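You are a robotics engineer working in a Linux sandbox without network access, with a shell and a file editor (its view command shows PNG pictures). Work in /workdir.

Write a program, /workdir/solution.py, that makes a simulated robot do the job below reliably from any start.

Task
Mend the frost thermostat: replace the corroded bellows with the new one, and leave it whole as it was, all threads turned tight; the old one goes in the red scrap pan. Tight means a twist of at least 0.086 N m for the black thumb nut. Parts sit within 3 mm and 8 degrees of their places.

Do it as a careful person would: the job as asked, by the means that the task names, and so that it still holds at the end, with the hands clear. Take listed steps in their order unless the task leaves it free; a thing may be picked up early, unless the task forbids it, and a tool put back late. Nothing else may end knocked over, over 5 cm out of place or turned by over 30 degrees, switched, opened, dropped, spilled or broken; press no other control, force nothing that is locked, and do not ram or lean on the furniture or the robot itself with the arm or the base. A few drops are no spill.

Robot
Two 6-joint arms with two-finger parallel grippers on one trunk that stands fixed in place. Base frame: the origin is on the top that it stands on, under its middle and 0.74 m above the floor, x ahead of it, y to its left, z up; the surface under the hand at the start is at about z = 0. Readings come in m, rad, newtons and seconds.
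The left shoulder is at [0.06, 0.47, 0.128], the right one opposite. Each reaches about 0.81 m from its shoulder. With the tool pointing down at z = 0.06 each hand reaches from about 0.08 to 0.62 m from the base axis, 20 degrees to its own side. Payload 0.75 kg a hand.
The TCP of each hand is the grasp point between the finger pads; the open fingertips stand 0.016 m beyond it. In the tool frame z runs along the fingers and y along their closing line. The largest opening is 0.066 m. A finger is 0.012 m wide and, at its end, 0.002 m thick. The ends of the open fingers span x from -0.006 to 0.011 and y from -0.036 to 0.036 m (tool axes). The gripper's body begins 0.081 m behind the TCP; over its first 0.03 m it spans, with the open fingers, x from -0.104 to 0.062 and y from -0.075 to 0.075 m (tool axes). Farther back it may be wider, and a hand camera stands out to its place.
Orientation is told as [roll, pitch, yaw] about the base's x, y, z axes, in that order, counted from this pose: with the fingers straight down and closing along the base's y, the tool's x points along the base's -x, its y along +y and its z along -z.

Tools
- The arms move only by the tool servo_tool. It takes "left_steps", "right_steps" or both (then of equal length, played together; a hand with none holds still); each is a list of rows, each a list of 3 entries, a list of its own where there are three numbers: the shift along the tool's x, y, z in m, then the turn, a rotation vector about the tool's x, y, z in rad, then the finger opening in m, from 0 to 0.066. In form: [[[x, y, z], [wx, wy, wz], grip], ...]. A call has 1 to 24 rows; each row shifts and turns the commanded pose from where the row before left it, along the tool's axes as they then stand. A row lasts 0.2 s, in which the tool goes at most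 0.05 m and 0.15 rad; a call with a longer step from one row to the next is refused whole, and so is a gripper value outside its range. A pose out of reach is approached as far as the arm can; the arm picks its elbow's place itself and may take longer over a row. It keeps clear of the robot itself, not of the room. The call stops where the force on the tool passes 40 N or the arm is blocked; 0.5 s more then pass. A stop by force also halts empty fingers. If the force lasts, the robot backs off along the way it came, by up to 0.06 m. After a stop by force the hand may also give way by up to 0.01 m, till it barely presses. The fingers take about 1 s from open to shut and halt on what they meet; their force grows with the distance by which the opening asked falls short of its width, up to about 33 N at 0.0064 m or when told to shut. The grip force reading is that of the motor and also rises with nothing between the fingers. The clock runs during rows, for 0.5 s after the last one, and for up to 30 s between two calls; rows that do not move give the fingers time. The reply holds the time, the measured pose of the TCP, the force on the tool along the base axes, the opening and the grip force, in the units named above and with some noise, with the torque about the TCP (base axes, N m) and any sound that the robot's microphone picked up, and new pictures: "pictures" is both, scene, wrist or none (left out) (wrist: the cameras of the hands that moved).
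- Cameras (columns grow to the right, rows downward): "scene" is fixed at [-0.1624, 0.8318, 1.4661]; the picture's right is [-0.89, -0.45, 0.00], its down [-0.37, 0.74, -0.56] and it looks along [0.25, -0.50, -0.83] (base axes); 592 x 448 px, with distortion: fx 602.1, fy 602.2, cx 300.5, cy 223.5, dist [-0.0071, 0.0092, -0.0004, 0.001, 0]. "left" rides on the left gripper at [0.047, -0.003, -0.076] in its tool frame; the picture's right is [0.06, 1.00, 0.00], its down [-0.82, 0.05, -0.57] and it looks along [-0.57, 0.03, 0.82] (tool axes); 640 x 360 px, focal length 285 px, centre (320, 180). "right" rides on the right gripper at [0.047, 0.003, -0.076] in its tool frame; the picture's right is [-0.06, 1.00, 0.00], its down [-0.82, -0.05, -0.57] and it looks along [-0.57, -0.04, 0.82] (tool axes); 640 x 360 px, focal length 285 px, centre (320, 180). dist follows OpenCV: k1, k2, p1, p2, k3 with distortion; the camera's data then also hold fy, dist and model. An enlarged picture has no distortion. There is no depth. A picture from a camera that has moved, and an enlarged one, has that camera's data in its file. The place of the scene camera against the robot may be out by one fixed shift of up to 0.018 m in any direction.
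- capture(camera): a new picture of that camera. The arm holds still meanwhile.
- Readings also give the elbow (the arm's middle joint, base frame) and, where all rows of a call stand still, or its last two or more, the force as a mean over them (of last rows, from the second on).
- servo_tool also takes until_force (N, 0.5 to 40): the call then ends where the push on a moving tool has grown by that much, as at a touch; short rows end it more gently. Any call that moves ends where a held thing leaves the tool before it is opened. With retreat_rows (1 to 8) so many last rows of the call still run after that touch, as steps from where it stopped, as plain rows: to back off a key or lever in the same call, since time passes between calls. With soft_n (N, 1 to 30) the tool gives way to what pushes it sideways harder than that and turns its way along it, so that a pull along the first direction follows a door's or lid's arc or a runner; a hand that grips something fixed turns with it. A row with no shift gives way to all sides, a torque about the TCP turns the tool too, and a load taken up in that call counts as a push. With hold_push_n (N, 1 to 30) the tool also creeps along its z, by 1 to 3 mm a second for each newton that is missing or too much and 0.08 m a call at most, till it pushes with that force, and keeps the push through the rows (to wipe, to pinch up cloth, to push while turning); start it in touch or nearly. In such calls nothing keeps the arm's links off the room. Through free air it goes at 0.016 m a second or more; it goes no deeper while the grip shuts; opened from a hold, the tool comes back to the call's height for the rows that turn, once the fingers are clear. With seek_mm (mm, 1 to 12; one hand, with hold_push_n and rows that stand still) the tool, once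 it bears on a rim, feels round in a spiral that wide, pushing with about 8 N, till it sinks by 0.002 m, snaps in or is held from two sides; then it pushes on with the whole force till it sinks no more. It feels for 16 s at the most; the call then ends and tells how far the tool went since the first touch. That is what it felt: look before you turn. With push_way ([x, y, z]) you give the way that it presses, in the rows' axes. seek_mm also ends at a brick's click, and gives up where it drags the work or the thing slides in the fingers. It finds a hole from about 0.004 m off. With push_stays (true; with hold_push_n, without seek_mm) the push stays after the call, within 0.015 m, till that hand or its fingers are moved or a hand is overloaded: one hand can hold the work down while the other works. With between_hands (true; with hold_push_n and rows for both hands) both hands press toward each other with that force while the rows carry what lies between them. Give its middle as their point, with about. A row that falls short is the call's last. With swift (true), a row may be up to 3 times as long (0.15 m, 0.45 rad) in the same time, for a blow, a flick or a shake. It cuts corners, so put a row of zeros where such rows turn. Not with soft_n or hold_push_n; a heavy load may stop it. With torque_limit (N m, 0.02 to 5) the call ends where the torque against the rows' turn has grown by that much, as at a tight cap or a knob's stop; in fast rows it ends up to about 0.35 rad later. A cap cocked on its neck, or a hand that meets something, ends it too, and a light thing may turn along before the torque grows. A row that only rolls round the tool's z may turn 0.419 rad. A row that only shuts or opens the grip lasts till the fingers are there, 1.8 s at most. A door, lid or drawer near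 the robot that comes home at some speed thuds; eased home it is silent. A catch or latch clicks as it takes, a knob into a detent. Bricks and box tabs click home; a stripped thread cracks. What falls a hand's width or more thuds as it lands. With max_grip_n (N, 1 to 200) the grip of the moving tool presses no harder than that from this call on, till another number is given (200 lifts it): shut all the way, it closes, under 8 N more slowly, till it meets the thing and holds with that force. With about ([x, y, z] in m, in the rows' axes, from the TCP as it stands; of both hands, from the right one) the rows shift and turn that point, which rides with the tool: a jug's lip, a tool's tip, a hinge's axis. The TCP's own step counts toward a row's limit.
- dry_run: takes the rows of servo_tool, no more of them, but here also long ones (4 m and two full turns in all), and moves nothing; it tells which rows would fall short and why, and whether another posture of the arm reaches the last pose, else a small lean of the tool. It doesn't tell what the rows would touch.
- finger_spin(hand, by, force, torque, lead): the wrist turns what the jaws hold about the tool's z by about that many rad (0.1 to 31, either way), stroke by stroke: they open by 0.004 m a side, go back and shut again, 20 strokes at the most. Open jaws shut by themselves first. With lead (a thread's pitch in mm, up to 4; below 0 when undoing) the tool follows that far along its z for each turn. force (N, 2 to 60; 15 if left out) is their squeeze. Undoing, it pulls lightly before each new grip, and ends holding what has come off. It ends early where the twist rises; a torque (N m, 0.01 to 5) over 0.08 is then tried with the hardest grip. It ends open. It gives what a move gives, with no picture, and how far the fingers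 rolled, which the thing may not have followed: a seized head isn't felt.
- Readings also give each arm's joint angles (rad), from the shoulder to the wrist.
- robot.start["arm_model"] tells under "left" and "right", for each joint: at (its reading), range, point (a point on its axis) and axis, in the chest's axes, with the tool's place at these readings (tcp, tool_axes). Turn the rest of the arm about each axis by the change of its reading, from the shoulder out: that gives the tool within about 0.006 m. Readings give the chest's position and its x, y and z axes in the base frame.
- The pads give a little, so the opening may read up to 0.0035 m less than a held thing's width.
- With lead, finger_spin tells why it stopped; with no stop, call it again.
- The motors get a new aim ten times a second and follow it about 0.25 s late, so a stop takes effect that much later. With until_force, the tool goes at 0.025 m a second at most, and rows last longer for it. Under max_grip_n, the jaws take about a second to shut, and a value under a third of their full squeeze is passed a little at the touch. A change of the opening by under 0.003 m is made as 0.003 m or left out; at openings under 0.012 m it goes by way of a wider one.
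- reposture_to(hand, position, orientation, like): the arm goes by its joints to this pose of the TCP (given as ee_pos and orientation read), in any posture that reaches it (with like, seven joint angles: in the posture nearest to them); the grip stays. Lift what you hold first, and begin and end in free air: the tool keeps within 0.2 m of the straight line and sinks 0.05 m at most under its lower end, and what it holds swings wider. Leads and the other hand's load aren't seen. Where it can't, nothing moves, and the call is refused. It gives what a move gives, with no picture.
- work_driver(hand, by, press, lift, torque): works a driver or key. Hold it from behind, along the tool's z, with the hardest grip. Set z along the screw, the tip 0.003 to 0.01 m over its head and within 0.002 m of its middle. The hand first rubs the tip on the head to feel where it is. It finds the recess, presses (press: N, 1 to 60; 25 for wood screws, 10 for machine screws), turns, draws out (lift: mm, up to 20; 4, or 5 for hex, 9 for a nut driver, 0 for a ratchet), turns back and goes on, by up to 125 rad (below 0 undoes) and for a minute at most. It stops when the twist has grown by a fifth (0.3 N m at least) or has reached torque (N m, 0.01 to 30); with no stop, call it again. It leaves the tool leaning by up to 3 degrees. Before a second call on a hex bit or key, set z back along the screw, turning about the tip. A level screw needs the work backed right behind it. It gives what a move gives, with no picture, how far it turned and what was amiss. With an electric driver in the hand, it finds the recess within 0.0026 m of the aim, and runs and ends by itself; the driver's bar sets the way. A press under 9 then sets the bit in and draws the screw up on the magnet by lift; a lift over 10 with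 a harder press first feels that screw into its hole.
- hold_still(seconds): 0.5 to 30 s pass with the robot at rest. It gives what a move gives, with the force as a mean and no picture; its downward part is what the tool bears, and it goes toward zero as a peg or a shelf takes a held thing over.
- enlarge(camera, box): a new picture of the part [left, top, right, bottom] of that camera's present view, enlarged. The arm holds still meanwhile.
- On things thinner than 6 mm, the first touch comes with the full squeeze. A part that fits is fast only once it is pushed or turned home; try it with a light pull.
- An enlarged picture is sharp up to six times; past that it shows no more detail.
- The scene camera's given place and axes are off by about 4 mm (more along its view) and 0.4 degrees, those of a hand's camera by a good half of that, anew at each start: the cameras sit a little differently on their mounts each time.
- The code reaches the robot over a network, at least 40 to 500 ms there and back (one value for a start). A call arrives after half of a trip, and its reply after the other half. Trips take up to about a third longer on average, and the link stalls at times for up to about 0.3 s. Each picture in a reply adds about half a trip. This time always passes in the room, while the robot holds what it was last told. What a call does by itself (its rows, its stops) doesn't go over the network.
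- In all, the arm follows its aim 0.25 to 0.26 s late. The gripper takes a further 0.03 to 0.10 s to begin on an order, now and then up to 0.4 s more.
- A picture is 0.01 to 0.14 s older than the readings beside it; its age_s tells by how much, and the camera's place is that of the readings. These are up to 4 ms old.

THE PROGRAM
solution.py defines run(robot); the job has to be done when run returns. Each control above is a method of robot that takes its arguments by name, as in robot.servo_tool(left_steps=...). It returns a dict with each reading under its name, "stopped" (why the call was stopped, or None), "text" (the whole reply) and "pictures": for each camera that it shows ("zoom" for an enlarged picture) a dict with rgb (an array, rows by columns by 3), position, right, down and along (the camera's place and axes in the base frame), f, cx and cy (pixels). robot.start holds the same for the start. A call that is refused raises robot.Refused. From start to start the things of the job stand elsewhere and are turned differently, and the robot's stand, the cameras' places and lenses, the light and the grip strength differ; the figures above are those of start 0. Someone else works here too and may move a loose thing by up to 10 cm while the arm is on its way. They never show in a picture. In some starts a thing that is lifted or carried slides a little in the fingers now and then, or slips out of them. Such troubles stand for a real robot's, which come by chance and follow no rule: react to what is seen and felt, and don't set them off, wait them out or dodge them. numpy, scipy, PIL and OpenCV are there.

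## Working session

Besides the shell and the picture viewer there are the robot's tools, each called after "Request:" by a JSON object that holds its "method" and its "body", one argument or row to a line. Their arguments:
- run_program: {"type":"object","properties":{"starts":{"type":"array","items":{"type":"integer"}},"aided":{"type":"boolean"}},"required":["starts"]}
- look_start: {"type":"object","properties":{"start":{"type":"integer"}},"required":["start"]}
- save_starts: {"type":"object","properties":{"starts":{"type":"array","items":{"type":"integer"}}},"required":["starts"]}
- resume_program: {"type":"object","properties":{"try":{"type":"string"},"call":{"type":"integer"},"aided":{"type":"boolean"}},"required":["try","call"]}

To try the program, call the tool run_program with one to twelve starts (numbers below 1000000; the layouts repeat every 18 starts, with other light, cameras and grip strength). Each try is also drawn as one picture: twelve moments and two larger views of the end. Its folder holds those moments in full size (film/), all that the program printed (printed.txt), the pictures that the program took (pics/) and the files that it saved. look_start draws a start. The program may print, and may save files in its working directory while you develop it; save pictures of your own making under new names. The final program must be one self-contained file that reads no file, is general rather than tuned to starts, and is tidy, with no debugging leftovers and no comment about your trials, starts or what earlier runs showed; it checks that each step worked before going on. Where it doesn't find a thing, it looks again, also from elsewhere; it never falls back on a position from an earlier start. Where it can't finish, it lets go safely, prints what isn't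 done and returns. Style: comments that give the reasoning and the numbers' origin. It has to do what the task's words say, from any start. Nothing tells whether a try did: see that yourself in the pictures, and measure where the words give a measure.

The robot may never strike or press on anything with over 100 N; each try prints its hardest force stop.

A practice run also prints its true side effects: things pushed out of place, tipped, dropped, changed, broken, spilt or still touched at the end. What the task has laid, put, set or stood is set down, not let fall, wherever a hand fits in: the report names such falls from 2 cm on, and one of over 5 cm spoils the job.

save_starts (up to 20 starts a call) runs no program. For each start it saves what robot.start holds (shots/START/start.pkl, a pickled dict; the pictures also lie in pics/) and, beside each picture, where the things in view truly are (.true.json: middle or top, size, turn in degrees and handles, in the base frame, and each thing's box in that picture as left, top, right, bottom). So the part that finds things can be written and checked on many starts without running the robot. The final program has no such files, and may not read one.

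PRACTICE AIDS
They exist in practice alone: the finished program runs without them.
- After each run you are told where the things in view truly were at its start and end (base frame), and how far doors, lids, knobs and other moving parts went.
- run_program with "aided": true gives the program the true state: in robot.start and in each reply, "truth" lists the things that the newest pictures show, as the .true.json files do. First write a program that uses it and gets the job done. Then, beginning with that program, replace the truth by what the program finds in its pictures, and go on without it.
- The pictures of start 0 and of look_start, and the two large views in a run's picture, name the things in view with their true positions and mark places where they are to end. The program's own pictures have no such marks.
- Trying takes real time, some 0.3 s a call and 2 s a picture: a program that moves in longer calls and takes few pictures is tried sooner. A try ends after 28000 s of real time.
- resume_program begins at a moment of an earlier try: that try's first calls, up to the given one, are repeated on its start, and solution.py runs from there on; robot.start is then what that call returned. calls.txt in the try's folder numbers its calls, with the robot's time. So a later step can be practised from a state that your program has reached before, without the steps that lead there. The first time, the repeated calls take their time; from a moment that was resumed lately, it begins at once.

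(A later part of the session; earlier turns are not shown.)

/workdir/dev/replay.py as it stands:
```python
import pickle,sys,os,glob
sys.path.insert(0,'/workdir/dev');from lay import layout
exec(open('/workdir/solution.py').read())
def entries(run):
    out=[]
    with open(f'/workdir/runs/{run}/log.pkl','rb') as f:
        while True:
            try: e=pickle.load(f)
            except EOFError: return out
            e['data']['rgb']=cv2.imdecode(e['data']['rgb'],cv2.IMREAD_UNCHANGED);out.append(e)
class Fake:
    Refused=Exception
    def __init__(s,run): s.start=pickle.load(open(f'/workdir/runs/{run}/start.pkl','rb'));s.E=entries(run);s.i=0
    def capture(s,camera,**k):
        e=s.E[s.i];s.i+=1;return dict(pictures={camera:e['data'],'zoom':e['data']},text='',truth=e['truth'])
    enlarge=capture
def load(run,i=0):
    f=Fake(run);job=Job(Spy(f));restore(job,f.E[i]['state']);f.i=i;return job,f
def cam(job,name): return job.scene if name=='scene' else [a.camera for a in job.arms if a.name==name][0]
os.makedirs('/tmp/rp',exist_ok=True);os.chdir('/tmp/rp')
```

View /tmp/m.png

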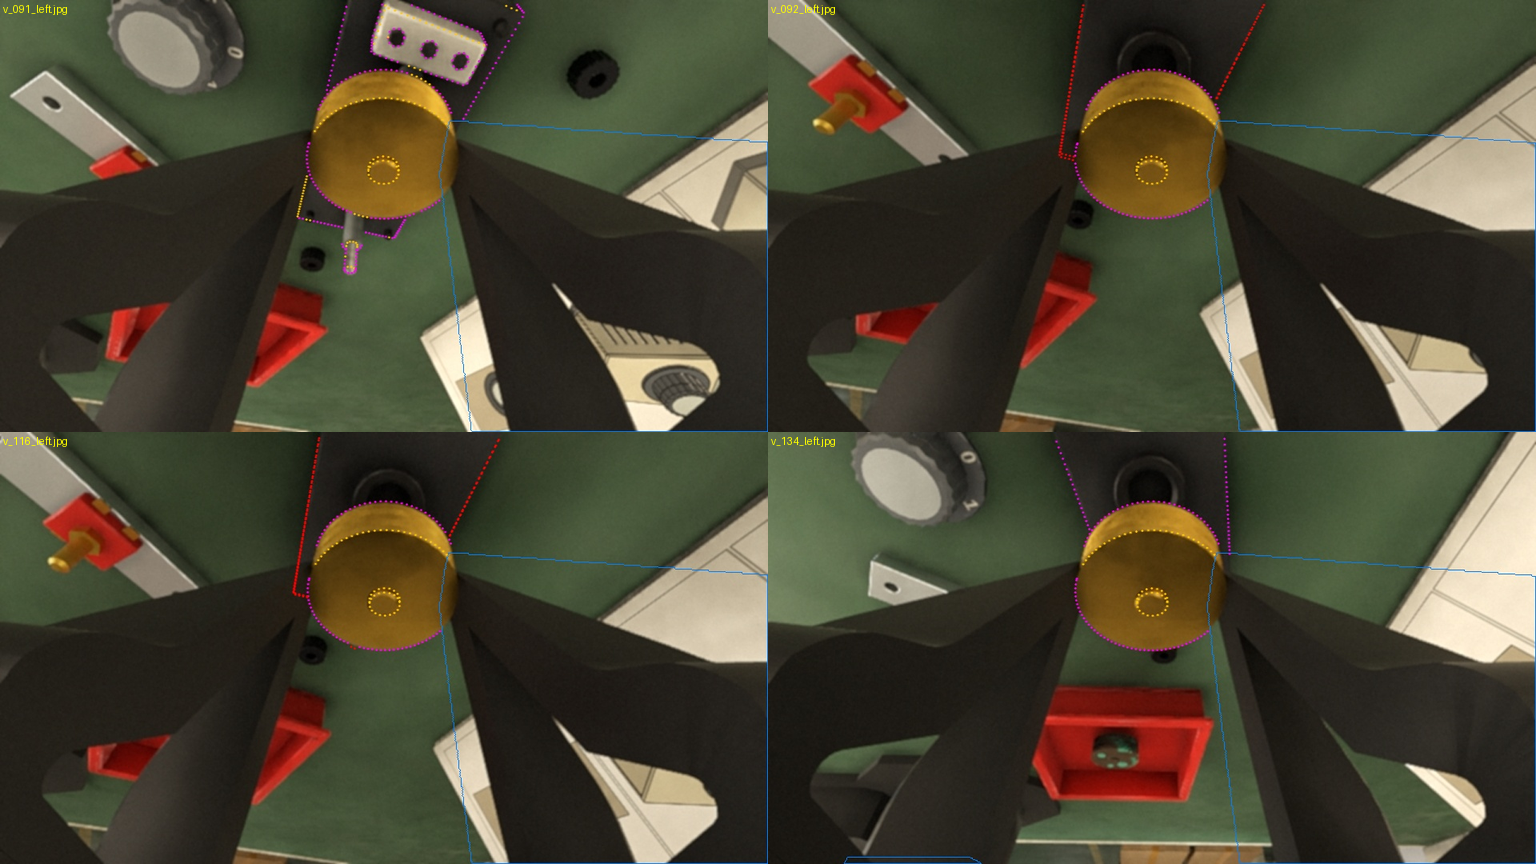

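```bash
cd /workdir; cat src/20_vision.py; cat dev/st.py
```

```text
# ---------------------------------------------------------------- shapes and how they look

# Each colour as the cameras mostly show it, and how far its three tones (see below) stray with the light.
COLOURS = dict(table=((82, 98, 68), (0.6, 0.09, 0.14)), black=((50, 46, 42), (0.4, 0.09, 0.12)),
               grey=((78, 73, 70), (0.35, 0.09, 0.12)), white=((205, 195, 175), (0.27, 0.11, 0.14)),
               red=((180, 42, 32), (0.6, 0.5, 0.4)), green=((45, 130, 52), (0.6, 0.35, 0.2)),
               brass=((195, 145, 48), (0.45, 0.2, 0.25)), rust=((85, 64, 42), (0.4, 0.16, 0.16)),
               jet=((20, 19, 17), (0.3, 0.09, 0.12)), printed=((225, 218, 205), (0.25, 0.11, 0.14)))
NAMES = list(COLOURS)
TABLE, GREEN, PRINTED = NAMES.index("table"), NAMES.index("green"), NAMES.index("printed")
DULL = len(NAMES)        # mirrors its surroundings or hardly shows: it hides things but gives no edges


def tone(rgb):
    """Brightness and two hues, on a log scale so that shade only shifts the first."""
    r, g, b = np.moveaxis(np.log(np.asarray(rgb, np.float32) + 20), -1, 0)
    return np.stack([(r + g + b) / 3, 1.6 * (r - g), b - (r + g) / 2], -1)


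TONES = np.vstack([tone([rgb for rgb, _ in COLOURS.values()]), np.zeros(3)])


class Solid:
    """An upright box or cylinder between two corners. Chamfers or flutes make its edges vague by `blur`; all in mm."""

    def __init__(self, is_round, colour, low, high, facing=None, blur=0.0):
        self.is_round, self.colour, self.facing, self.blur = is_round, NAMES.index(colour) if colour else DULL, facing, blur * MM
        self.low, self.high = np.array(low) * MM, np.array(high) * MM
        self.middle, self.half = (self.low + self.high) / 2, (self.high - self.low) / 2

    def hit(self, eye, rays):
        """How far along each ray it is met (inf if never), and on which face."""
        a, b = (self.low - eye) / rays, (self.high - eye) / rays
        near, far = np.minimum(a, b), np.maximum(a, b)
        if self.is_round:
            c = eye[:2] - self.middle[:2]
            A, B = (rays[:, :2] ** 2).sum(1), rays[:, :2] @ c
            root = np.sqrt(np.maximum(B * B - A * (c @ c - self.half[0] ** 2), 0))
            near[:, :2], far[:, :2] = ((-B - root) / A)[:, None], ((-B + root) / A)[:, None]
        depth = near.max(1)
        return np.where((depth < far.min(1)) & (depth > 0), depth, np.inf), near.argmax(1)

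    def outline(self, eye, step):
        """Points along every line that may show as an edge, each with the line's direction."""
        lines, parts = [], []
        if self.is_round:
            radius, to_eye = self.half[0], eye[:2] - self.middle[:2]
            turns = np.linspace(0, 2 * np.pi, max(10, int(2 * np.pi * radius / step)), endpoint=False)
            ring = np.c_[np.cos(turns), np.sin(turns), 0 * turns]
            for z in (1, -1) if self.half[2] > 0.2 * MM else (1,):
                parts.append(np.c_[self.middle + (ring + [0, 0, z]) * self.half, np.cross([0, 0, 1], ring)])
            if norm(to_eye) > radius:
                for turn in np.arctan2(to_eye[1], to_eye[0]) + np.array([1, -1]) * np.arccos(radius / norm(to_eye)):
                    lines.append(([np.cos(turn), np.sin(turn), 0], 2))
        else:
            lines = [(np.roll([0, u, v], axis), axis) for axis in range(3) for u in (-1, 1) for v in (-1, 1)]
        for centre, axis in lines:
            count, along = int(2 * self.half[axis] / step), np.eye(3)[axis]
            spread = (2 * np.arange(count)[:, None] + 1) / max(count, 1) - 1
            parts.append(np.c_[self.middle + (centre + spread * along) * self.half, np.tile(along, (count, 1))])
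        return np.vstack(parts)

    def distance(self, points):
        out = np.abs(points - self.middle)
        if self.is_round:
            out = np.stack([np.hypot(out[..., 0], out[..., 1]), out[..., 2]], -1) - self.half[1:]
        else:
            out = out - self.half
        return np.linalg.norm(np.maximum(out, 0), axis=-1) + np.minimum(out.max(-1), 0)


def box(colour, x0, x1, y0, y1, z0, z1, facing=None):
    return Solid(False, colour, (x0, y0, z0), (x1, y1, z1), facing)


def disc(colour, radius, z0, z1, x=0.0, y=0.0, blur=0.0):
    return Solid(True, colour, (x - radius, y - radius, z0), (x + radius, y + radius, z1), blur=blur)


def lit(solids, T):
    """Bright metal is white only while it faces up."""
    return [solid for solid in solids if solid.facing is None or T[2, :3] @ solid.facing > 0.6]


def cast(shapes, rays):
    """Depth, colour and face number of what rays from the origin meet among (solids, pose) pairs."""
    depth, colour, face = np.full(len(rays), np.inf), np.zeros(len(rays), int), np.full(len(rays), -1)
    length = (rays ** 2).sum(1)
    for i, (solids, T) in enumerate(shapes):
        eye, turned = inv(T)[:3, 3], rays @ T[:3, :3] + 1e-12
        for k, solid in enumerate(solids):
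            way = solid.middle - eye
            near = np.flatnonzero((turned @ way) ** 2 >= (way @ way - solid.half @ solid.half) * length)
            if len(near):
                here, side = solid.hit(eye, turned[near])
                nearer = here < depth[near]
                near = near[nearer]
                depth[near], colour[near], face[near] = here[nearer], solid.colour, 4 * (100 * i + k) + side[nearer]
    return depth, colour, face


def twisted(T, twist):
    """A pose after a small shift and turn along its own axes."""
    return T @ pose(rot(twist[3:]), twist[:3])


class Picture:
    def __init__(self, data):
        rgb, self.f = data["rgb"], data["f"]
        self.centre = np.array([data["cx"], data["cy"]]) - 0.5       # pixel 0 covers 0 to 1
        if "dist" in data:
            K = np.array([[self.f, 0, self.centre[0]], [0, self.f, self.centre[1]], [0, 0, 1]])
            rgb = cv2.undistort(rgb, K, np.asarray(data["dist"], float))
        self.rgb, self.size = rgb, np.array(rgb.shape[1::-1])
        self.tone = tone(cv2.GaussianBlur(rgb.astype(np.float32), (0, 0), 0.6))
        self.hidden = np.zeros(rgb.shape[:2], np.uint8)
        axes = np.c_[data["right"], data["down"], data["along"]]
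        self.told = pose(Rotation.from_matrix(axes).as_matrix(), data["position"])

    def pixels(self, points):
        return points[..., :2] / np.maximum(points[..., 2:], 1e-3) * self.f + self.centre

    def rays(self, pixels):
        return np.c_[(pixels - self.centre) / self.f, np.ones(len(pixels))]

    def hide(self, points):
        """Leave out what lies behind the hull of these points (camera axes)."""
        cv2.fillConvexPoly(self.hidden, cv2.convexHull(self.pixels(points).clip(-5000, 5000).astype(np.int32)), 1)

    def shows(self, pixels):
        u, v = np.moveaxis(np.clip(pixels, 0, self.size - 1).astype(int), -1, 0)
        return ((pixels > 3) & (pixels < self.size - 4)).all(-1) & (self.hidden[v, u] == 0)

    @cached_property
    def likeness(self):
        """For each pixel and colour, 0 to 1: how well they agree. The green top shows the camera's colour cast."""
        tones = self.tone[self.hidden == 0]
        top = tones[(np.abs(tones - TONES[TABLE]) < [0.6, 0.18, 0.2]).all(1)]
        cast_off = (np.median(top, 0) - TONES[TABLE]) * [0.5, 1, 1] if len(top) > 5000 else 0
        layers = [1 / (1 + (((self.tone - cast_off - middle) / spread) ** 2).sum(-1) ** 2 / 25)
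                  for middle, (_, spread) in zip(TONES, COLOURS.values())]
        # Unlike a white wall, printed paper has strokes on it.
        kernel = np.ones((17, 17))
        paper = cv2.morphologyEx(layers[PRINTED], cv2.MORPH_CLOSE, kernel) * (self.hidden == 0)
        strokes = (cv2.morphologyEx(self.tone[..., 0], cv2.MORPH_BLACKHAT, kernel) > 0.2) * (paper > 0.5)
        layers[PRINTED] = paper * np.minimum(cv2.blur(np.float32(strokes), (41, 41)) / 0.08, 1)
        return np.float32(layers + [0 * layers[0]]) * (self.hidden == 0)

    def edges(self, shapes, index):
        """The visible edge points of one shape: place on it, pixel, normal, the step in tone to expect, and its blur in pixels."""
        solids, T = shapes[index]
        eye = inv(T)[:3, 3]
        step = 3.5 * norm(eye) / self.f
        found = [(k, solid.outline(eye, step)[:0 if solid.colour == DULL else None]) for k, solid in enumerate(solids)]
        lines = np.vstack([points for _, points in found])
        owner = 100 * index + np.concatenate([np.full(len(points), k) for k, points in found])
        seen = apply(T, lines[:, :3])
        at = self.pixels(seen)
        along = (self.pixels(apply(T, lines[:, :3] + 1e-4 * lines[:, 3:])) - at) / 1e-4
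        length = np.linalg.norm(along, axis=1)
        keep = (seen[:, 2] > 0.02) & self.shows(at) & (length * seen[:, 2] > 0.3 * self.f)
        points, at, owner, seen = lines[keep, :3], at[keep], owner[keep], seen[keep]
        normal = along[keep, ::-1] * [-1, 1] / length[keep, None]
        depth, colour, face = (a.reshape(4, -1) for a in cast(
            shapes, self.rays(np.vstack([at + k * normal for k in (-0.1, 0.1, -1.8, 1.8)]))))
        keep = ((depth[:2].min(0) > seen[:, 2] - 0.8 * MM) & (face[0] != face[1]) & (face[:2] // 4 == owner).any(0)
                & (colour[:2] == colour[2:]).all(0))
        # Where a mirroring face borders on a coloured one, the edge shows but its step is unknown.
        contrast = (TONES[colour[1]] - TONES[colour[0]]) * (colour[:2] != DULL).all(0)[:, None]
        blur = np.array([solid.blur for solid in solids])[owner % 100] * self.f / seen[:, 2]
        return points[keep], at[keep], normal[keep], contrast[keep], blur[keep]

    def profiles(self, at, normal, contrast, reach):
        """How strongly the expected step shows across each edge, at every half pixel up to reach."""
        steps = np.arange(-reach - 1, reach + 1.1, 0.5)
        line = at[:, None] + normal[:, None] * steps[:, None]
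        tones = 0
        for k in (-1.2, 0, 1.2):
            grid = (line + k * (normal[:, ::-1] * [1, -1])[:, None]).astype(np.float32)
            tones = tones + cv2.remap(self.tone, grid, None, cv2.INTER_LINEAR, borderMode=cv2.BORDER_REPLICATE) / 3
        change, size = tones[:, 4:] - tones[:, :-4], np.linalg.norm(contrast, axis=1)[:, None]
        # Shade and gloss can turn a step in brightness round; the step in hue remains.
        signed = np.maximum(*(np.einsum("nsc,nc->ns", change, way / np.maximum(np.linalg.norm(way, axis=1), 0.3)[:, None])
                              for way in (contrast, contrast * [0, 1, 1])))
        return steps[2:-2], np.maximum(np.where(size > 0.2, signed, 0.4 * np.linalg.norm(change, axis=2)), 0)

    def slopes(self, T, points, normal):
        """How many pixels each edge moves along its normal for a twist of the shape."""
        seen = apply(T, points)
        across = np.c_[normal, -(normal * seen[:, :2]).sum(1) / seen[:, 2]] * self.f / seen[:, 2:] @ T[:3, :3]
        return np.c_[across, np.cross(points, across)]


def best_on_grid(J, doubt, steps, strength):
    """Try all values of the three twists that move the edges most, so that no near-by edge misleads the fit."""
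    root = np.linalg.cholesky(doubt)
    power, ways = np.linalg.eigh(root.T @ J.T @ J @ root / len(J))
    ranges = [np.linspace(-3.2, 3.2, 2 * min(int(2.2 * np.sqrt(max(p, 0))), 13) + 1) for p in power[-3:]]
    grid = np.stack(np.meshgrid(*[r if len(r) > 1 else [0.0] for r in ranges]), -1).reshape(-1, 3)
    twists = grid @ (root @ ways[:, -3:]).T
    some = np.arange(0, len(J), 1 + len(J) // 200)
    value = cv2.blur(cv2.dilate(strength[some], np.ones((1, 3))), (3, 1))
    index = np.clip((twists @ J[some].T - steps[0]) * 2 + 0.5, 0, len(steps) - 1).astype(int)
    return twists[np.argmax(value[np.arange(len(some)), index].mean(1) - 0.002 * (grid ** 2).sum(1))]


def agreement(normals, found, unseen):
    """The share of the edges that were found, in the direction where it is worst; it is `unseen` where there are none.

    Something that has slid along its length still matches with its long sides; this does not let it pass.
    """
    everything = normals.T @ normals + 4 * np.eye(2)
    return float(np.linalg.eigvals(np.linalg.solve(everything, normals.T * found @ normals + 4 * unseen * np.eye(2))).real.min())


def track(picture, shapes, count, doubt, unseen):
    """Fit the first count shapes to the picture; the others only hide them.

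    Returns their twists, the information that the picture gives on these, and how well the picture shows
    the edges between like colours (which are faint) and those between unlike ones.
    """
    twist, prior, reach = np.zeros(6 * count), np.linalg.inv(doubt), None
    for _ in range(3):
        now = [(solids, twisted(T, twist[6 * i:6 * i + 6]) if i < count else T) for i, (solids, T) in enumerate(shapes)]
        found = [picture.edges(now, i) for i in range(count)]
        if sum(len(edges[0]) for edges in found) < 8:
            return 0 * twist, 0 * doubt, 0.0, unseen
        J = block_diag(*[picture.slopes(now[i][1], found[i][0], found[i][2]) for i in range(count)])
        first = reach is None
        reach = int(np.clip(2 + 4 * np.sqrt((J @ doubt * J).sum(1).mean()), 3, 40)) if first else max(2, min(reach // 2, 5))
        _, at, normal, contrast, blur = (np.concatenate(column) for column in zip(*found))
        steps, step = picture.profiles(at, normal, contrast, max(reach, int(2 * blur.max()) + 1))
        strength = step ** 2 / (step ** 2 + 0.1 ** 2) * np.sqrt(np.minimum(step / 0.6, 1))
        change = best_on_grid(J, doubt, steps, strength.astype(np.float32)) if first and reach > 4 else 0 * twist
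        left, middle, right = step[:, :-2], step[:, 1:-1], step[:, 2:]
        places = steps[1:-1] + np.clip(0.25 * (left - right) / np.minimum(left - 2 * middle + right, -1e-9), -0.25, 0.25)
        strength = strength[:, 1:-1] * ((middle >= left) & (middle > right))
        rows, sure = np.arange(len(J)), np.linalg.norm(contrast, axis=1) > 0.2
        for width in np.geomspace(min(0.6 * reach, 2.5), 0.8, 4):
            width = np.hypot(width, blur)
            likely = strength * np.exp(-0.5 * ((places - (J @ change)[:, None]) / width[:, None]) ** 2)
            best = likely.argmax(1)
            weight = likely[rows, best] / (likely[rows, best] + 0.1)
            weighted = J.T * weight * np.where(sure, 1, 0.3) / (2 * width) ** 2    # neighbours share their errors
            information = weighted @ J
            change = np.linalg.solve(information + prior, weighted @ places[rows, best] - prior @ twist)
        twist = twist + change
    picture.last = found, places[rows, best] - J @ change, weight * np.where(sure, 1, 0.3), J  # DEV
    return twist, information, weight[~sure].sum() / ((~sure).sum() + 4), agreement(normal[sure], weight[sure] > 0.45, unseen)


def surface(shapes, xy, side=1):
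    """The height (-1 where there is none) and the colour of the shapes' top at these places; with side -1, their depth from below."""
    eye = pose(rot([np.pi * (side > 0), 0, 0]), (0, 0, 100.0 * side))       # from this far the rays are all but parallel
    rays = apply(inv(eye), np.c_[xy.reshape(-1, 2), np.zeros(xy.size // 2)])
    depth, colour, _ = cast([(solids, inv(eye) @ T) for solids, T in shapes], rays / rays[:, 2:])
    return np.where(np.isfinite(depth), 100.0 - depth, -1).reshape(xy.shape[:-1]), colour.reshape(xy.shape[:-1])


def pattern(shapes, size):
    """Points on top of the shapes with their colours, and a ring round them at the heights of their underside and top."""
    grid = np.arange(-8.5, 9) * size / 14
    xy = np.stack(np.meshgrid(grid, grid), -1)
    shapes = [([solid for solid in solids if solid.colour != DULL], T) for solids, T in shapes]
    (top, colour), (minus_bottom, _) = surface(shapes, xy), surface(shapes, xy, -1)
    rim, minus_foot = cv2.dilate(top, np.ones((3, 3))), cv2.dilate(minus_bottom, np.ones((3, 3)))
    inside, ring = top > -1, (top == -1) & (rim > -1)
    return np.c_[xy[inside], top[inside]], colour[inside], np.c_[xy[ring], -minus_foot[ring]], np.c_[xy[ring], rim[ring]]


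def vote(views, shapes, size, centre, radius, ground, turns, allowed):
    """Search round centre for where the colours in (picture, camera pose) views fit the shapes, at so many turns.

    They rest on the table or on top of the ground shapes.
    Returns the best few as (fit, pose); each plain view adds about 0.8 to the fit.
    """
    top, colour, low_ring, high_ring = pattern(shapes, size)
    main = np.bincount(colour).argmax()
    share = 1 / np.sqrt(np.bincount(colour)[colour])      # a small patch of another colour tells much
    normal = np.r_[-np.linalg.lstsq(top[:, :2] - top[:, :2].mean(0), top[:, 2], rcond=None)[0], 1]
    normal, maps = normal / norm(normal), []
    for picture, _ in views:
        like, visible = picture.likeness, picture.hidden == 0
        maps.append((np.pad(like - like[TABLE] - 0.15 * visible, ((0, 0), (1, 1), (1, 1))),
                     np.pad(np.maximum(like[TABLE], like[GREEN] * (main != GREEN)) - like[main] - 0.4 * visible, 1)))

    def on_ground(places):
        return np.c_[places, np.maximum(surface(ground, places[:, :2])[0], 0)]

    def placed(places, points):
        x, y, yaw, z = places.T[..., None]
        return np.stack([x + np.cos(yaw) * points[:, 0] - np.sin(yaw) * points[:, 1],
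                         y + np.sin(yaw) * points[:, 0] + np.cos(yaw) * points[:, 1], z + points[:, 2]], -1)

    def lookup(picture, C, points):
        u, v = np.moveaxis(np.clip(picture.pixels(apply(inv(C), points)) + 1.5, 0, picture.size + 1).astype(int), -1, 0)
        return v, u

    def fit(places, some=slice(None)):
        places = on_ground(places)
        tops, *rings = (placed(places, points[some]) for points in (top, low_ring, high_ring))
        middle, tip = np.moveaxis(placed(places, top.mean(0) + [0 * normal, normal]), 1, 0)
        total = 0
        for (picture, C), (inside, around) in zip(views, maps):
            # Seen edge on, a face would fit into any sliver of its colour.
            squarely = ((tip - middle) * (C[:3, 3] - middle)).sum(1) / np.linalg.norm(C[:3, 3] - middle, axis=1)
            total += np.clip(squarely / 0.6, 0, 1) * (inside[(colour[some], *lookup(picture, C, tops))] @ share[some] / share[some].sum()
                                                      + 0.6 * np.maximum(*(around[lookup(picture, C, ring)] for ring in rings)).mean(1))
        return total

    def grid(reach, step, angles):
        line = np.arange(-np.floor(reach / step), np.floor(reach / step) + 1) * step
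        return np.stack(np.meshgrid(line, line, np.unique(angles)), -1).reshape(-1, 3)

    step, turn = min(size / 7, 0.03), 2 * np.pi / turns
    places = grid(radius, step, np.arange(turns) * turn) + np.r_[centre, 0]
    places = places[(np.hypot(*(places[:, :2] - centre).T) < radius) & allowed(places)]
    scores = np.concatenate([fit(part, slice(0, None, 3)) for part in np.array_split(places, 1 + len(places) // 4000)])
    results = []
    for _ in range(5):
        best = places[scores.argmax()]
        scores[(np.hypot(*(places - best)[:, :2].T) < 0.3 * size) & (np.abs(wrap(places[:, 2] - best[2], np.pi / 2)) < 25 * DEG)] = -np.inf
        for fine in (3, 8):
            near = best + grid(2.01 / fine * step, step / fine, np.arange(-2, 3) * turn / fine * (turns > 1))
            near_scores = fit(near)
            best = near[np.argmax(near_scores - 0.01 * np.hypot(*(near - best)[:, :2].T) / size)]
        results.append((near_scores.max(), flat(*on_ground(best[None])[0])))
    return sorted(results, key=lambda result: -result[0])
# offline: job = state(run, mark or picture number)
import pickle,sys,glob
sys.path.insert(0,'/workdir/dev')
exec(''.join(open(f).read() for f in sorted(glob.glob('/workdir/src/*.py'))))
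exec(open('/workdir/dev/hook.py').read().split('_picture, _observe')[0])
from drift import load
class R: Refused=Exception
def state(run,mark=None,pic=None):
    d=glob.glob('/workdir/runs/%s*'%run)[0]
    r=R();r.start=pickle.load(open(d+'/start.pkl','rb'));job=Job(r)
    if pic is None: restore(job,pickle.load(open(d+'/state_%s.pkl'%mark,'rb')));return job
    e=[e for e in load(run) if e['number']==pic][0];restore(job,e['state'])
    data=dict(e['data']);data['rgb']=cv2.imdecode(data['rgb'],1)
    class Cam:
        def capture(s,camera): return dict(pictures={camera:data})
        def enlarge(s,camera,box): return dict(pictures={'zoom':data})
    r.capture=Cam().capture;r.enlarge=Cam().enlarge;r.truth=e['truth']
    cam=job.scene if e['camera']=='scene' else [a.camera for a in job.arms if a.name==e['camera']][0]
    return job,job.picture(cam)
```

```bash
cd /workdir; for s in 620 626 622 612; do echo "=========== $s"; grep -B7 -A5 "TROUBLE" runs/082_start$s/dev.txt | cut -c1-200 | grep -v "rank" | head -48; done; cat dev/shares.py | head -40
```

```text
=========== 620
   press 16 -0.48 4.9,6.2,17.8 heard: snap
  p156 c698 r thermo 0.95 n=124 d=3.3,0.3,0.1 0.6 e -5,-1,-0 0
MARK 15 call 698 t 1625.0
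STEP 15 put the knob back real 2854
  p157 c700 r thermo 0.84 n=212 d=0.5,-0.8,-0.5 0.2 e -5,-2,-0 0
  p157 c700 r knob FAIL 0.04 n=192 d=0.0,0.0,0.0 0.0 e 65,-49,0 -3
  p157 c700 r knob FAIL 0.04 n=191 d=0.0,0.0,0.0 0.0 e 65,-49,0 -3
   TROUBLE the knob is not where it was
  p160 c705 r knob 0.94 n=153 d=-0.2,-0.3,0.7 0.1 e -3,-7,19 17
   [707] reposture_to None | 
  p161 c709 l thermo 0.86 n=73 d=1.8,1.1,0.9 0.3 e -5,-3,-0 0
  p161 c709 l knob FAIL 0.47 n=95 d=-0.0,0.0,-0.0 0.0 e -3,-8,19 17
  p161 c709 l knob FAIL 0.40 n=93 d=-0.0,0.0,-0.0 0.0 e -3,-8,19 17
   TROUBLE the knob is not where it was
  p163 c712 l knob 0.96 n=516 d=-0.4,-0.3,1.1 0.3 e -5,1,1 -163
  p164 c714 l thermo 0.88 n=55 d=0.4,-0.7,-0.6 0.1 e -5,-2,-0 0
=========== 626
   insert 0.9,0.8,5.9 0.44,-0.04,0.01 F 0.6,-2.5,6.2
   [620] servo_tool None | heard: snap
  p144 c623 l thermo 0.97 n=122 d=0.5,-0.1,0.6 0.1 e 2,-1,-0 -1
MARK 15 call 623 t 1163.6
STEP 15 put the knob back real 2139
  p145 c625 l knob FAIL 0.04 n=199 d=-0.0,0.0,0.0 0.0 e 49,63,1 -11
  p145 c625 l knob FAIL 0.04 n=198 d=-0.0,0.0,0.0 0.0 e 49,63,1 -11
   TROUBLE the knob is not where it was
  p147 c628 l knob 0.91 n=92 d=0.6,0.2,-0.2 4.0 e -2,17,21 -166
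   [630] reposture_to None | 
  p148 c633 r thermo 0.81 n=57 d=2.3,-0.7,-2.0 0.2 e 2,-2,-0 -1
  p148 c633 r knob FAIL 0.09 n=59 d=-0.0,0.0,0.0 0.0 e -3,16,21 -167
  p148 c633 r knob FAIL 0.08 n=79 d=-0.0,0.0,0.0 0.0 e -3,16,21 -167
   TROUBLE the knob is not where it was
  p150 c636 r knob 0.98 n=507 d=0.6,-0.1,0.9 0.2 e 1,-3,0 102
  p151 c639 r thermo 0.79 n=160 d=-0.3,0.5,0.2 0.2 e 2,-2,-0 -1
=========== 622
  p94 c460 l thermo 0.88 n=282 d=1.0,0.6,0.3 0.2 e -3,1,-0 -0
  p94 c460 l bellow 0.91 n=74 d=0.0,-0.2,1.1 1.2 e -3,2,1 58
   placed new bellows True 0.91 0.2,0.4,1.3 -0.6,-1.5,150.0
MARK 10 call 460 t 933.2
STEP 10 put the bridge back real 1683
  p95 c463 r bridge FAIL 0.04 n=213 d=0.0,0.0,0.0 0.0 e -44,87,0 6
  p95 c463 r bridge FAIL 0.04 n=201 d=0.0,0.0,0.0 0.0 e -44,87,0 6
   TROUBLE the bridge is not where it was
  p98 c468 r bridge 0.85 n=181 d=0.4,0.7,-0.4 0.2 e -1,1,-0 0
  p99 c470 r bridge 0.85 n=226 d=-0.4,-0.2,0.4 0.1 e -1,1,-0 0
=========== 612
  p82 c377 l bellow 0.98 n=98 d=-0.6,0.2,0.2 0.0 e -7,-3,2 117
   hover -3.3,-0.9,6.7 -0.60,-0.51,0.12 0.39,-0.98,-0.87,-0.14,0.71,0.21
  p83 c379 l bellow 0.98 n=94 d=0.1,0.0,0.1 0.1 e -7,-3,2 117
   hover 0.10,0.69,-0.59 0.08,0.28,0.04 0.21,-0.85,-0.83,0.08,0.70,-0.04
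   shut new bellows 0.0365
  p84 c386 l bellow 0.96 n=103 d=-0.1,0.2,-0.6 0.6 e -7,-2,1 116
   [387] servo_tool stopped in row 7 (left hand): the held thing left the tool; the commanded pose is now the measured one | stopped in row 7 (left hand): the held thing left the tool; the commanded p
   TROUBLE something has slipped from the left hand
  p86 c392 l bellow 0.93 n=163 d=0.0,0.9,-0.6 0.2 e -8,-4,0 116
   [393] reposture_to None | 
# shares of the plate's fit in logged pictures: at the logged pose, and displaced (should fail)
import sys;sys.path.insert(0,'/workdir/dev');import glob
exec(open('/workdir/dev/replay.py').read())
print=lambda *a,**k:None
good,bad=[],[]
for r in sys.argv[1:]:
    run=os.path.basename(glob.glob('/workdir/runs/%s*'%r)[0]);job,f=load(run,0)
    for i,e in enumerate(f.E):
        restore(job,e['state']);f.i=i;c=cam(job,e['camera'])
        if job.plate.local is None: continue
        p=_picture(job,c);job.loosen(job.plate,spread(1,0,0,1));p.last=None
        s=_observe(job,p,job.family(job.plate),need=2,unseen=.8)[-1]
        if p.last is None or len(p.last[1])<60: continue
        good.append(s);T=job.plate.local
        for D in (shift(18,0),shift(0,14),flat(0,0,.3),shift(-30,0)):
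            job.plate.local=T@D;bad.append(_observe(job,p,job.family(job.plate),need=2,unseen=.8)[-1])
builtins.print('good',F(np.sort(good)[:14],2),'median %.2f'%np.median(good),len(good));builtins.print('bad',F(np.sort(bad)[::-1][:14],2),'median %.2f'%np.median(bad))
```

```bash
cd /workdir; for s in 620 626; do echo "=========== $s"; awk '/STEP 15/,/STEP 16/' runs/082_start$s/dev.txt | cut -c1-200 | head -32; done; python3 dev/mont.py /tmp/m.png 3 0.55 runs/082_start620/v_{158,159,160}_*.jpg runs/082_start626/v_{146,147,150}_*.jpg; sed -n 1,200p src/25_parts.py | grep -n -A6 "^KNOB"
```

```text
=========== 620
STEP 15 put the knob back real 2854
  p157 c700 r thermo 0.84 n=212 d=0.5,-0.8,-0.5 0.2 e -5,-2,-0 0
  p157 c700 r knob FAIL 0.04 n=192 d=0.0,0.0,0.0 0.0 e 65,-49,0 -3
  p157 c700 r knob FAIL 0.04 n=191 d=0.0,0.0,0.0 0.0 e 65,-49,0 -3
   TROUBLE the knob is not where it was
     rank knob 1.05 0.90 b0.10 t0 198,45,0 | 0.92 0.82 b0.11 t180 200,40,19 | 0.89 0.82 b0.06 t111 203,32,21 52
     rank knob 1.05 0.90 b0.10 t0 199,45,0 | 0.92 0.82 b0.11 t180 200,40,19 | 0.89 0.82 b0.06 t111 202,33,21 8
     rank knob 1.47 0.94 b0.11 t180 200,40,19 | 1.39 0.96 b0.10 t0 199,45,0 | 0.72 0.25 b0.06 t111 202,38,21 7
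  p160 c705 r knob 0.94 n=153 d=-0.2,-0.3,0.7 0.1 e -3,-7,19 17
   [707] reposture_to None | 
  p161 c709 l thermo 0.86 n=73 d=1.8,1.1,0.9 0.3 e -5,-3,-0 0
  p161 c709 l knob FAIL 0.47 n=95 d=-0.0,0.0,-0.0 0.0 e -3,-8,19 17
  p161 c709 l knob FAIL 0.40 n=93 d=-0.0,0.0,-0.0 0.0 e -3,-8,19 17
   TROUBLE the knob is not where it was
     rank knob 1.09 0.96 b0.09 t0 198,47,0 | 0.52 0.44 b0.08 t180 196,42,19 | 0.47 0.36 b0.08 t111 188,41,21 28
     rank knob 1.09 0.96 b0.09 t0 198,47,0 | 0.52 0.44 b0.08 t180 196,42,19 | 0.47 0.37 b0.08 t111 191,37,21 8
     rank knob 1.30 0.96 b0.09 t0 198,47,0 | 0.55 0.47 b0.08 t180 196,42,19 2
  p163 c712 l knob 0.96 n=516 d=-0.4,-0.3,1.1 0.3 e -5,1,1 -163
  p164 c714 l thermo 0.88 n=55 d=0.4,-0.7,-0.6 0.1 e -5,-2,-0 0
  p164 c714 l knob 0.99 n=181 d=-0.2,-0.5,0.5 0.2 e -4,0,1 -163
   dial 163 0.84 0.63 2062
  p165 c716 l thermo 0.78 n=33 d=0.2,-0.6,-0.3 0.1 e -6,-2,-0 0
  p165 c716 l knob 0.98 n=195 d=-0.5,0.1,0.1 0.1 e -4,0,1 -0
   dial 1 0.80 -0.16 2092
   hover -0.7,0.0,-3.8 0.61,0.50,0.94 0.1,-1.1,-0.6,0.1,0.4,-0.0
   shut knob 0.0300
  p166 c723 l knob 0.97 n=189 d=-0.1,-0.4,-0.3 1.0 e -4,1,0 0
  p166 c723 l thermo 0.68 n=10 d=-0.1,-0.1,-0.3 0.1 e -6,-2,-0 -0
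   dial 0 0.72 -0.18 1298
  p167 c725 l knob 0.98 n=190 d=0.0,0.0,-0.1 0.1 e -5,-1,0 1
  p167 c725 l thermo 0.98 n=186 d=-0.4,0.4,0.1 0.2 e -6,-2,-0 -0
   dial 0 0.71 -0.17 1300
=========== 626
STEP 15 put the knob back real 2139
  p145 c625 l knob FAIL 0.04 n=199 d=-0.0,0.0,0.0 0.0 e 49,63,1 -11
  p145 c625 l knob FAIL 0.04 n=198 d=-0.0,0.0,0.0 0.0 e 49,63,1 -11
   TROUBLE the knob is not where it was
     rank knob 1.02 0.90 b0.07 t0 291,-70,0 | 0.94 0.84 b0.05 t111 287,-51,21 | 0.83 0.75 b0.05 t111 290,-49,21 27
     rank knob 1.02 0.90 b0.07 t0 291,-70,0 | 0.95 0.84 b0.06 t111 287,-53,21 | 0.89 0.80 b0.05 t111 288,-50,21 8
     rank knob 1.32 0.91 b0.06 t111 287,-52,21 | 1.28 0.92 b0.07 t0 291,-71,-0 | 1.26 0.85 b0.05 t111 287,-51,21 6
  p147 c628 l knob 0.91 n=92 d=0.6,0.2,-0.2 4.0 e -2,17,21 -166
   [630] reposture_to None | 
  p148 c633 r thermo 0.81 n=57 d=2.3,-0.7,-2.0 0.2 e 2,-2,-0 -1
  p148 c633 r knob FAIL 0.09 n=59 d=-0.0,0.0,0.0 0.0 e -3,16,21 -167
  p148 c633 r knob FAIL 0.08 n=79 d=-0.0,0.0,0.0 0.0 e -3,16,21 -167
   TROUBLE the knob is not where it was
     rank knob 1.10 0.96 b0.09 t0 290,-72,0 | 0.54 0.44 b0.07 t111 298,-81,21 | 0.51 0.42 b0.07 t111 300,-80,21 15
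     rank knob 1.10 0.96 b0.09 t0 290,-72,0 | 0.53 0.44 b0.07 t111 299,-80,21 | 0.45 0.35 b0.07 t111 298,-71,21 8
     rank knob 1.40 0.98 b0.09 t0 290,-72,0 | 0.57 0.37 b0.07 t111 299,-80,21 2
  p150 c636 r knob 0.98 n=507 d=0.6,-0.1,0.9 0.2 e 1,-3,0 102
  p151 c639 r thermo 0.79 n=160 d=-0.3,0.5,0.2 0.2 e 2,-2,-0 -1
  p151 c639 r knob 0.99 n=175 d=-0.4,0.0,0.3 0.1 e 0,-3,0 102
   dial -102 0.89 0.70 2077
  p152 c642 l knob 0.97 n=226 d=-0.5,0.7,0.3 0.1 e 1,-2,0 -0
   dial 0 0.71 -0.16 2086
   hover -0.6,-2.0,16.2 -0.93,-0.75,-0.43 -0.1,-1.2,-0.8,0.1,0.6,-0.3
  p153 c644 l knob 0.98 n=208 d=-0.1,-0.0,0.0 0.1 e 1,-2,0 -0
   dial 0 0.70 -0.18 2086
   hover -0.3,-1.1,5.0 -0.75,-0.20,0.23 -0.1,-1.6,-0.6,0.2,0.3,-0.1
   shut knob 0.0307
  p154 c653 l knob 0.97 n=195 d=0.3,0.2,0.2 0.8 e 0,-2,0 -0
   dial 0 0.59 -0.18 1367
  p155 c655 l knob 0.98 n=187 d=0.1,0.1,-0.2 0.1 e 2,-2,1 -0
  p155 c655 l thermo 0.98 n=166 d=-0.5,-0.5,0.1 0.1 e 1,-2,-0 -1
   dial 0 0.59 -0.17 1362
22:KNOB = [disc("grey", 21.3, 0, 2.2, blur=1), disc("grey", 15.3, 2.2, 18.5, blur=0.4), disc("white", 12, 18.5, 19)]
23-TRAY_FLOOR = 4
24-
25-
26-def tray(colour, x, y, height, wall=6):
27-    return [box(colour, -x, x, -y, y, 0, TRAY_FLOOR), box(colour, -x, x, -y, wall - y, 0, height),
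28-            box(colour, -x, x, y - wall, y, 0, height), box(colour, -x, wall - x, -y, y, 0, height),
```

View /tmp/m.png

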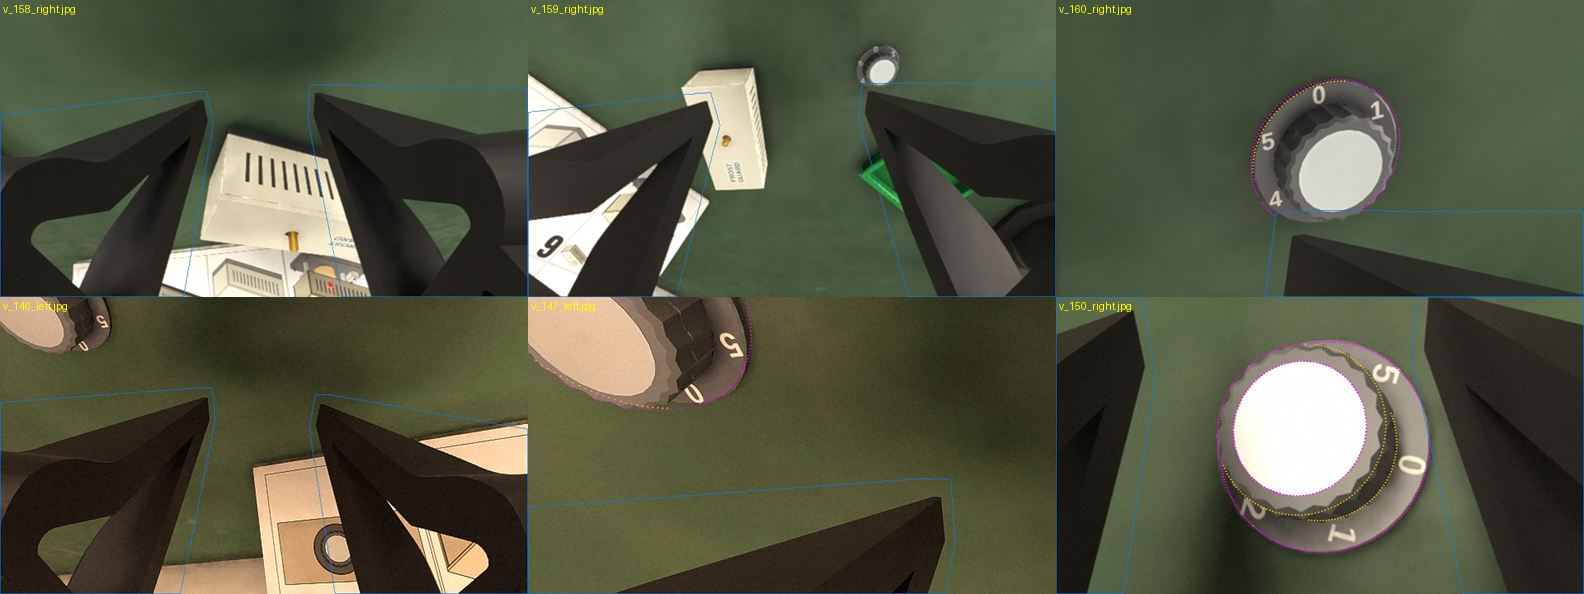

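```bash
cd /workdir; cat dev/drift.py | head -20; cat dev/loctest.py | head -50; ls runs/*/log.pkl | wc -l; ls runs | tr '\n' ' ' | cut -c1-6000; df -h /workdir | tail -1
```

```text
# plate truth per picture: python3 dev/drift.py run [from to]
import sys,pickle,glob
import numpy as np
def load(run):
    out=[]
    with open(glob.glob('/workdir/runs/%s*/log.pkl'%run)[0],'rb') as f:
        while True:
            try: out.append(pickle.load(f))
            except EOFError: return out
if __name__=='__main__':
    L=load(sys.argv[1]);a,b=(map(int,sys.argv[2:4]) if len(sys.argv)>2 else (0,999));last=None;s=''
    for e in L:
        p=[t for t in e['truth'] if 'wall plate' in t['name']]
        if p and a<=e['number']<=b:
            v=np.r_[np.array(p[0]['centre'][:2])*1000,p[0]['yaw']]
            if last is not None and np.abs(v-last).max()>1.5: s+='p%d:%+.0f,%+.0f,%+.0f° '%(e['number'],*(v-last))
            if last is None or np.abs(v-last).max()>1.5: last=v
    print(s)
# python3 dev/loctest.py run thing pics...   (a zoom picture that follows is not used)
exec(open('/workdir/dev/st.py').read())
run,name=sys.argv[1:3]
for n in map(int,sys.argv[3:]):
    job,p=state(run,pic=n); thing=eval('job.'+name); t=true_of(job,thing); t0=time.time()
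    print('PIC',n,p.camera.name,t and (t['centre'],t['yaw'],t['tilt']))
    c=np.array(t['centre'][:2]) if t else thing.T[:2,3]
    ok=job.locate(thing,[p],c,0.14,True,False)
    print('   ->',ok,'centre',apply(thing.T,(thing.skin.min(0)+thing.skin.max(0))/2)/MM,'tilt',tilt_of(thing.T)/DEG,'z',thing.T[:3,2],'%.1fs'%(time.time()-t0))
142
003_start16 004_start16 005_start13 005_start16 006_start16 007_start13 008_start13 009_start13 010_start13 011_start13 012_start13 013_start13 014_start13 015_start13 016_start13 016_start31 016_start49 017_start13 017_start31 018_start13 018_start19 019_start13 020_start13 020_start31 020_start49 021_start13 022_start13 023_start13 024_start13 025_start13 026_start13 027_start13 028_start13 029_start13 031_start0 031_start1 031_start2 031_start3 031_start4 031_start5 031_start6 031_start7 031_start8 032_start36 032_start37 032_start38 032_start39 032_start40 032_start41 032_start42 032_start43 032_start44 032_start45 032_start46 032_start47 033_start48 033_start49 033_start50 033_start51 033_start52 033_start53 034_start13 035_start13 036_start31 036_start57 037_start13 038_start13 039_start13 040_start13 041_start13 042_start13 043_start13 044_start13 045_start13 046_start13 047_start13 048_start13 049_start13 050_start13 051_start13 052_start0 052_start1 052_start3 053_start10 053_start13 053_start3 054_start101 054_start104 054_start13 055_start101 056_start1 057_start1 058_start1 059_start110 059_start119 059_start122 060_start122 061_start122 062_start200 062_start202 062_start204 062_start205 063_start206 063_start207 063_start208 063_start209 063_start210 063_start212 063_start215 063_start218 064_start306 064_start307 064_start309 064_start311 064_start312 064_start317 064_start319 064_start321 064_start322 064_start323 065_start309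 066_start309 067_start309 068_start322 069_start322 070_start402 070_start403 070_start405 070_start408 070_start409 070_start410 070_start412 070_start413 070_start414 070_start415 070_start418 071_start414 072_start414 073_start414 074_start414 075_start414 076_start414 077_start409 077_start410 078_start1008 078_start1009 078_start1010 078_start1011 078_start1012 078_start1013 078_start1014 078_start1015 078_start1016 078_start1017 078_start1019 079_start504 079_start509 079_start510 079_start513 079_start517 079_start521 080_start521 081_start521 082_start612 082_start614 082_start617 082_start618 082_start620 082_start622 082_start624 082_start625 082_start626 082_start627 082_start628 082_start629 
/dev/vda        252G   14G   69G  17% /
```

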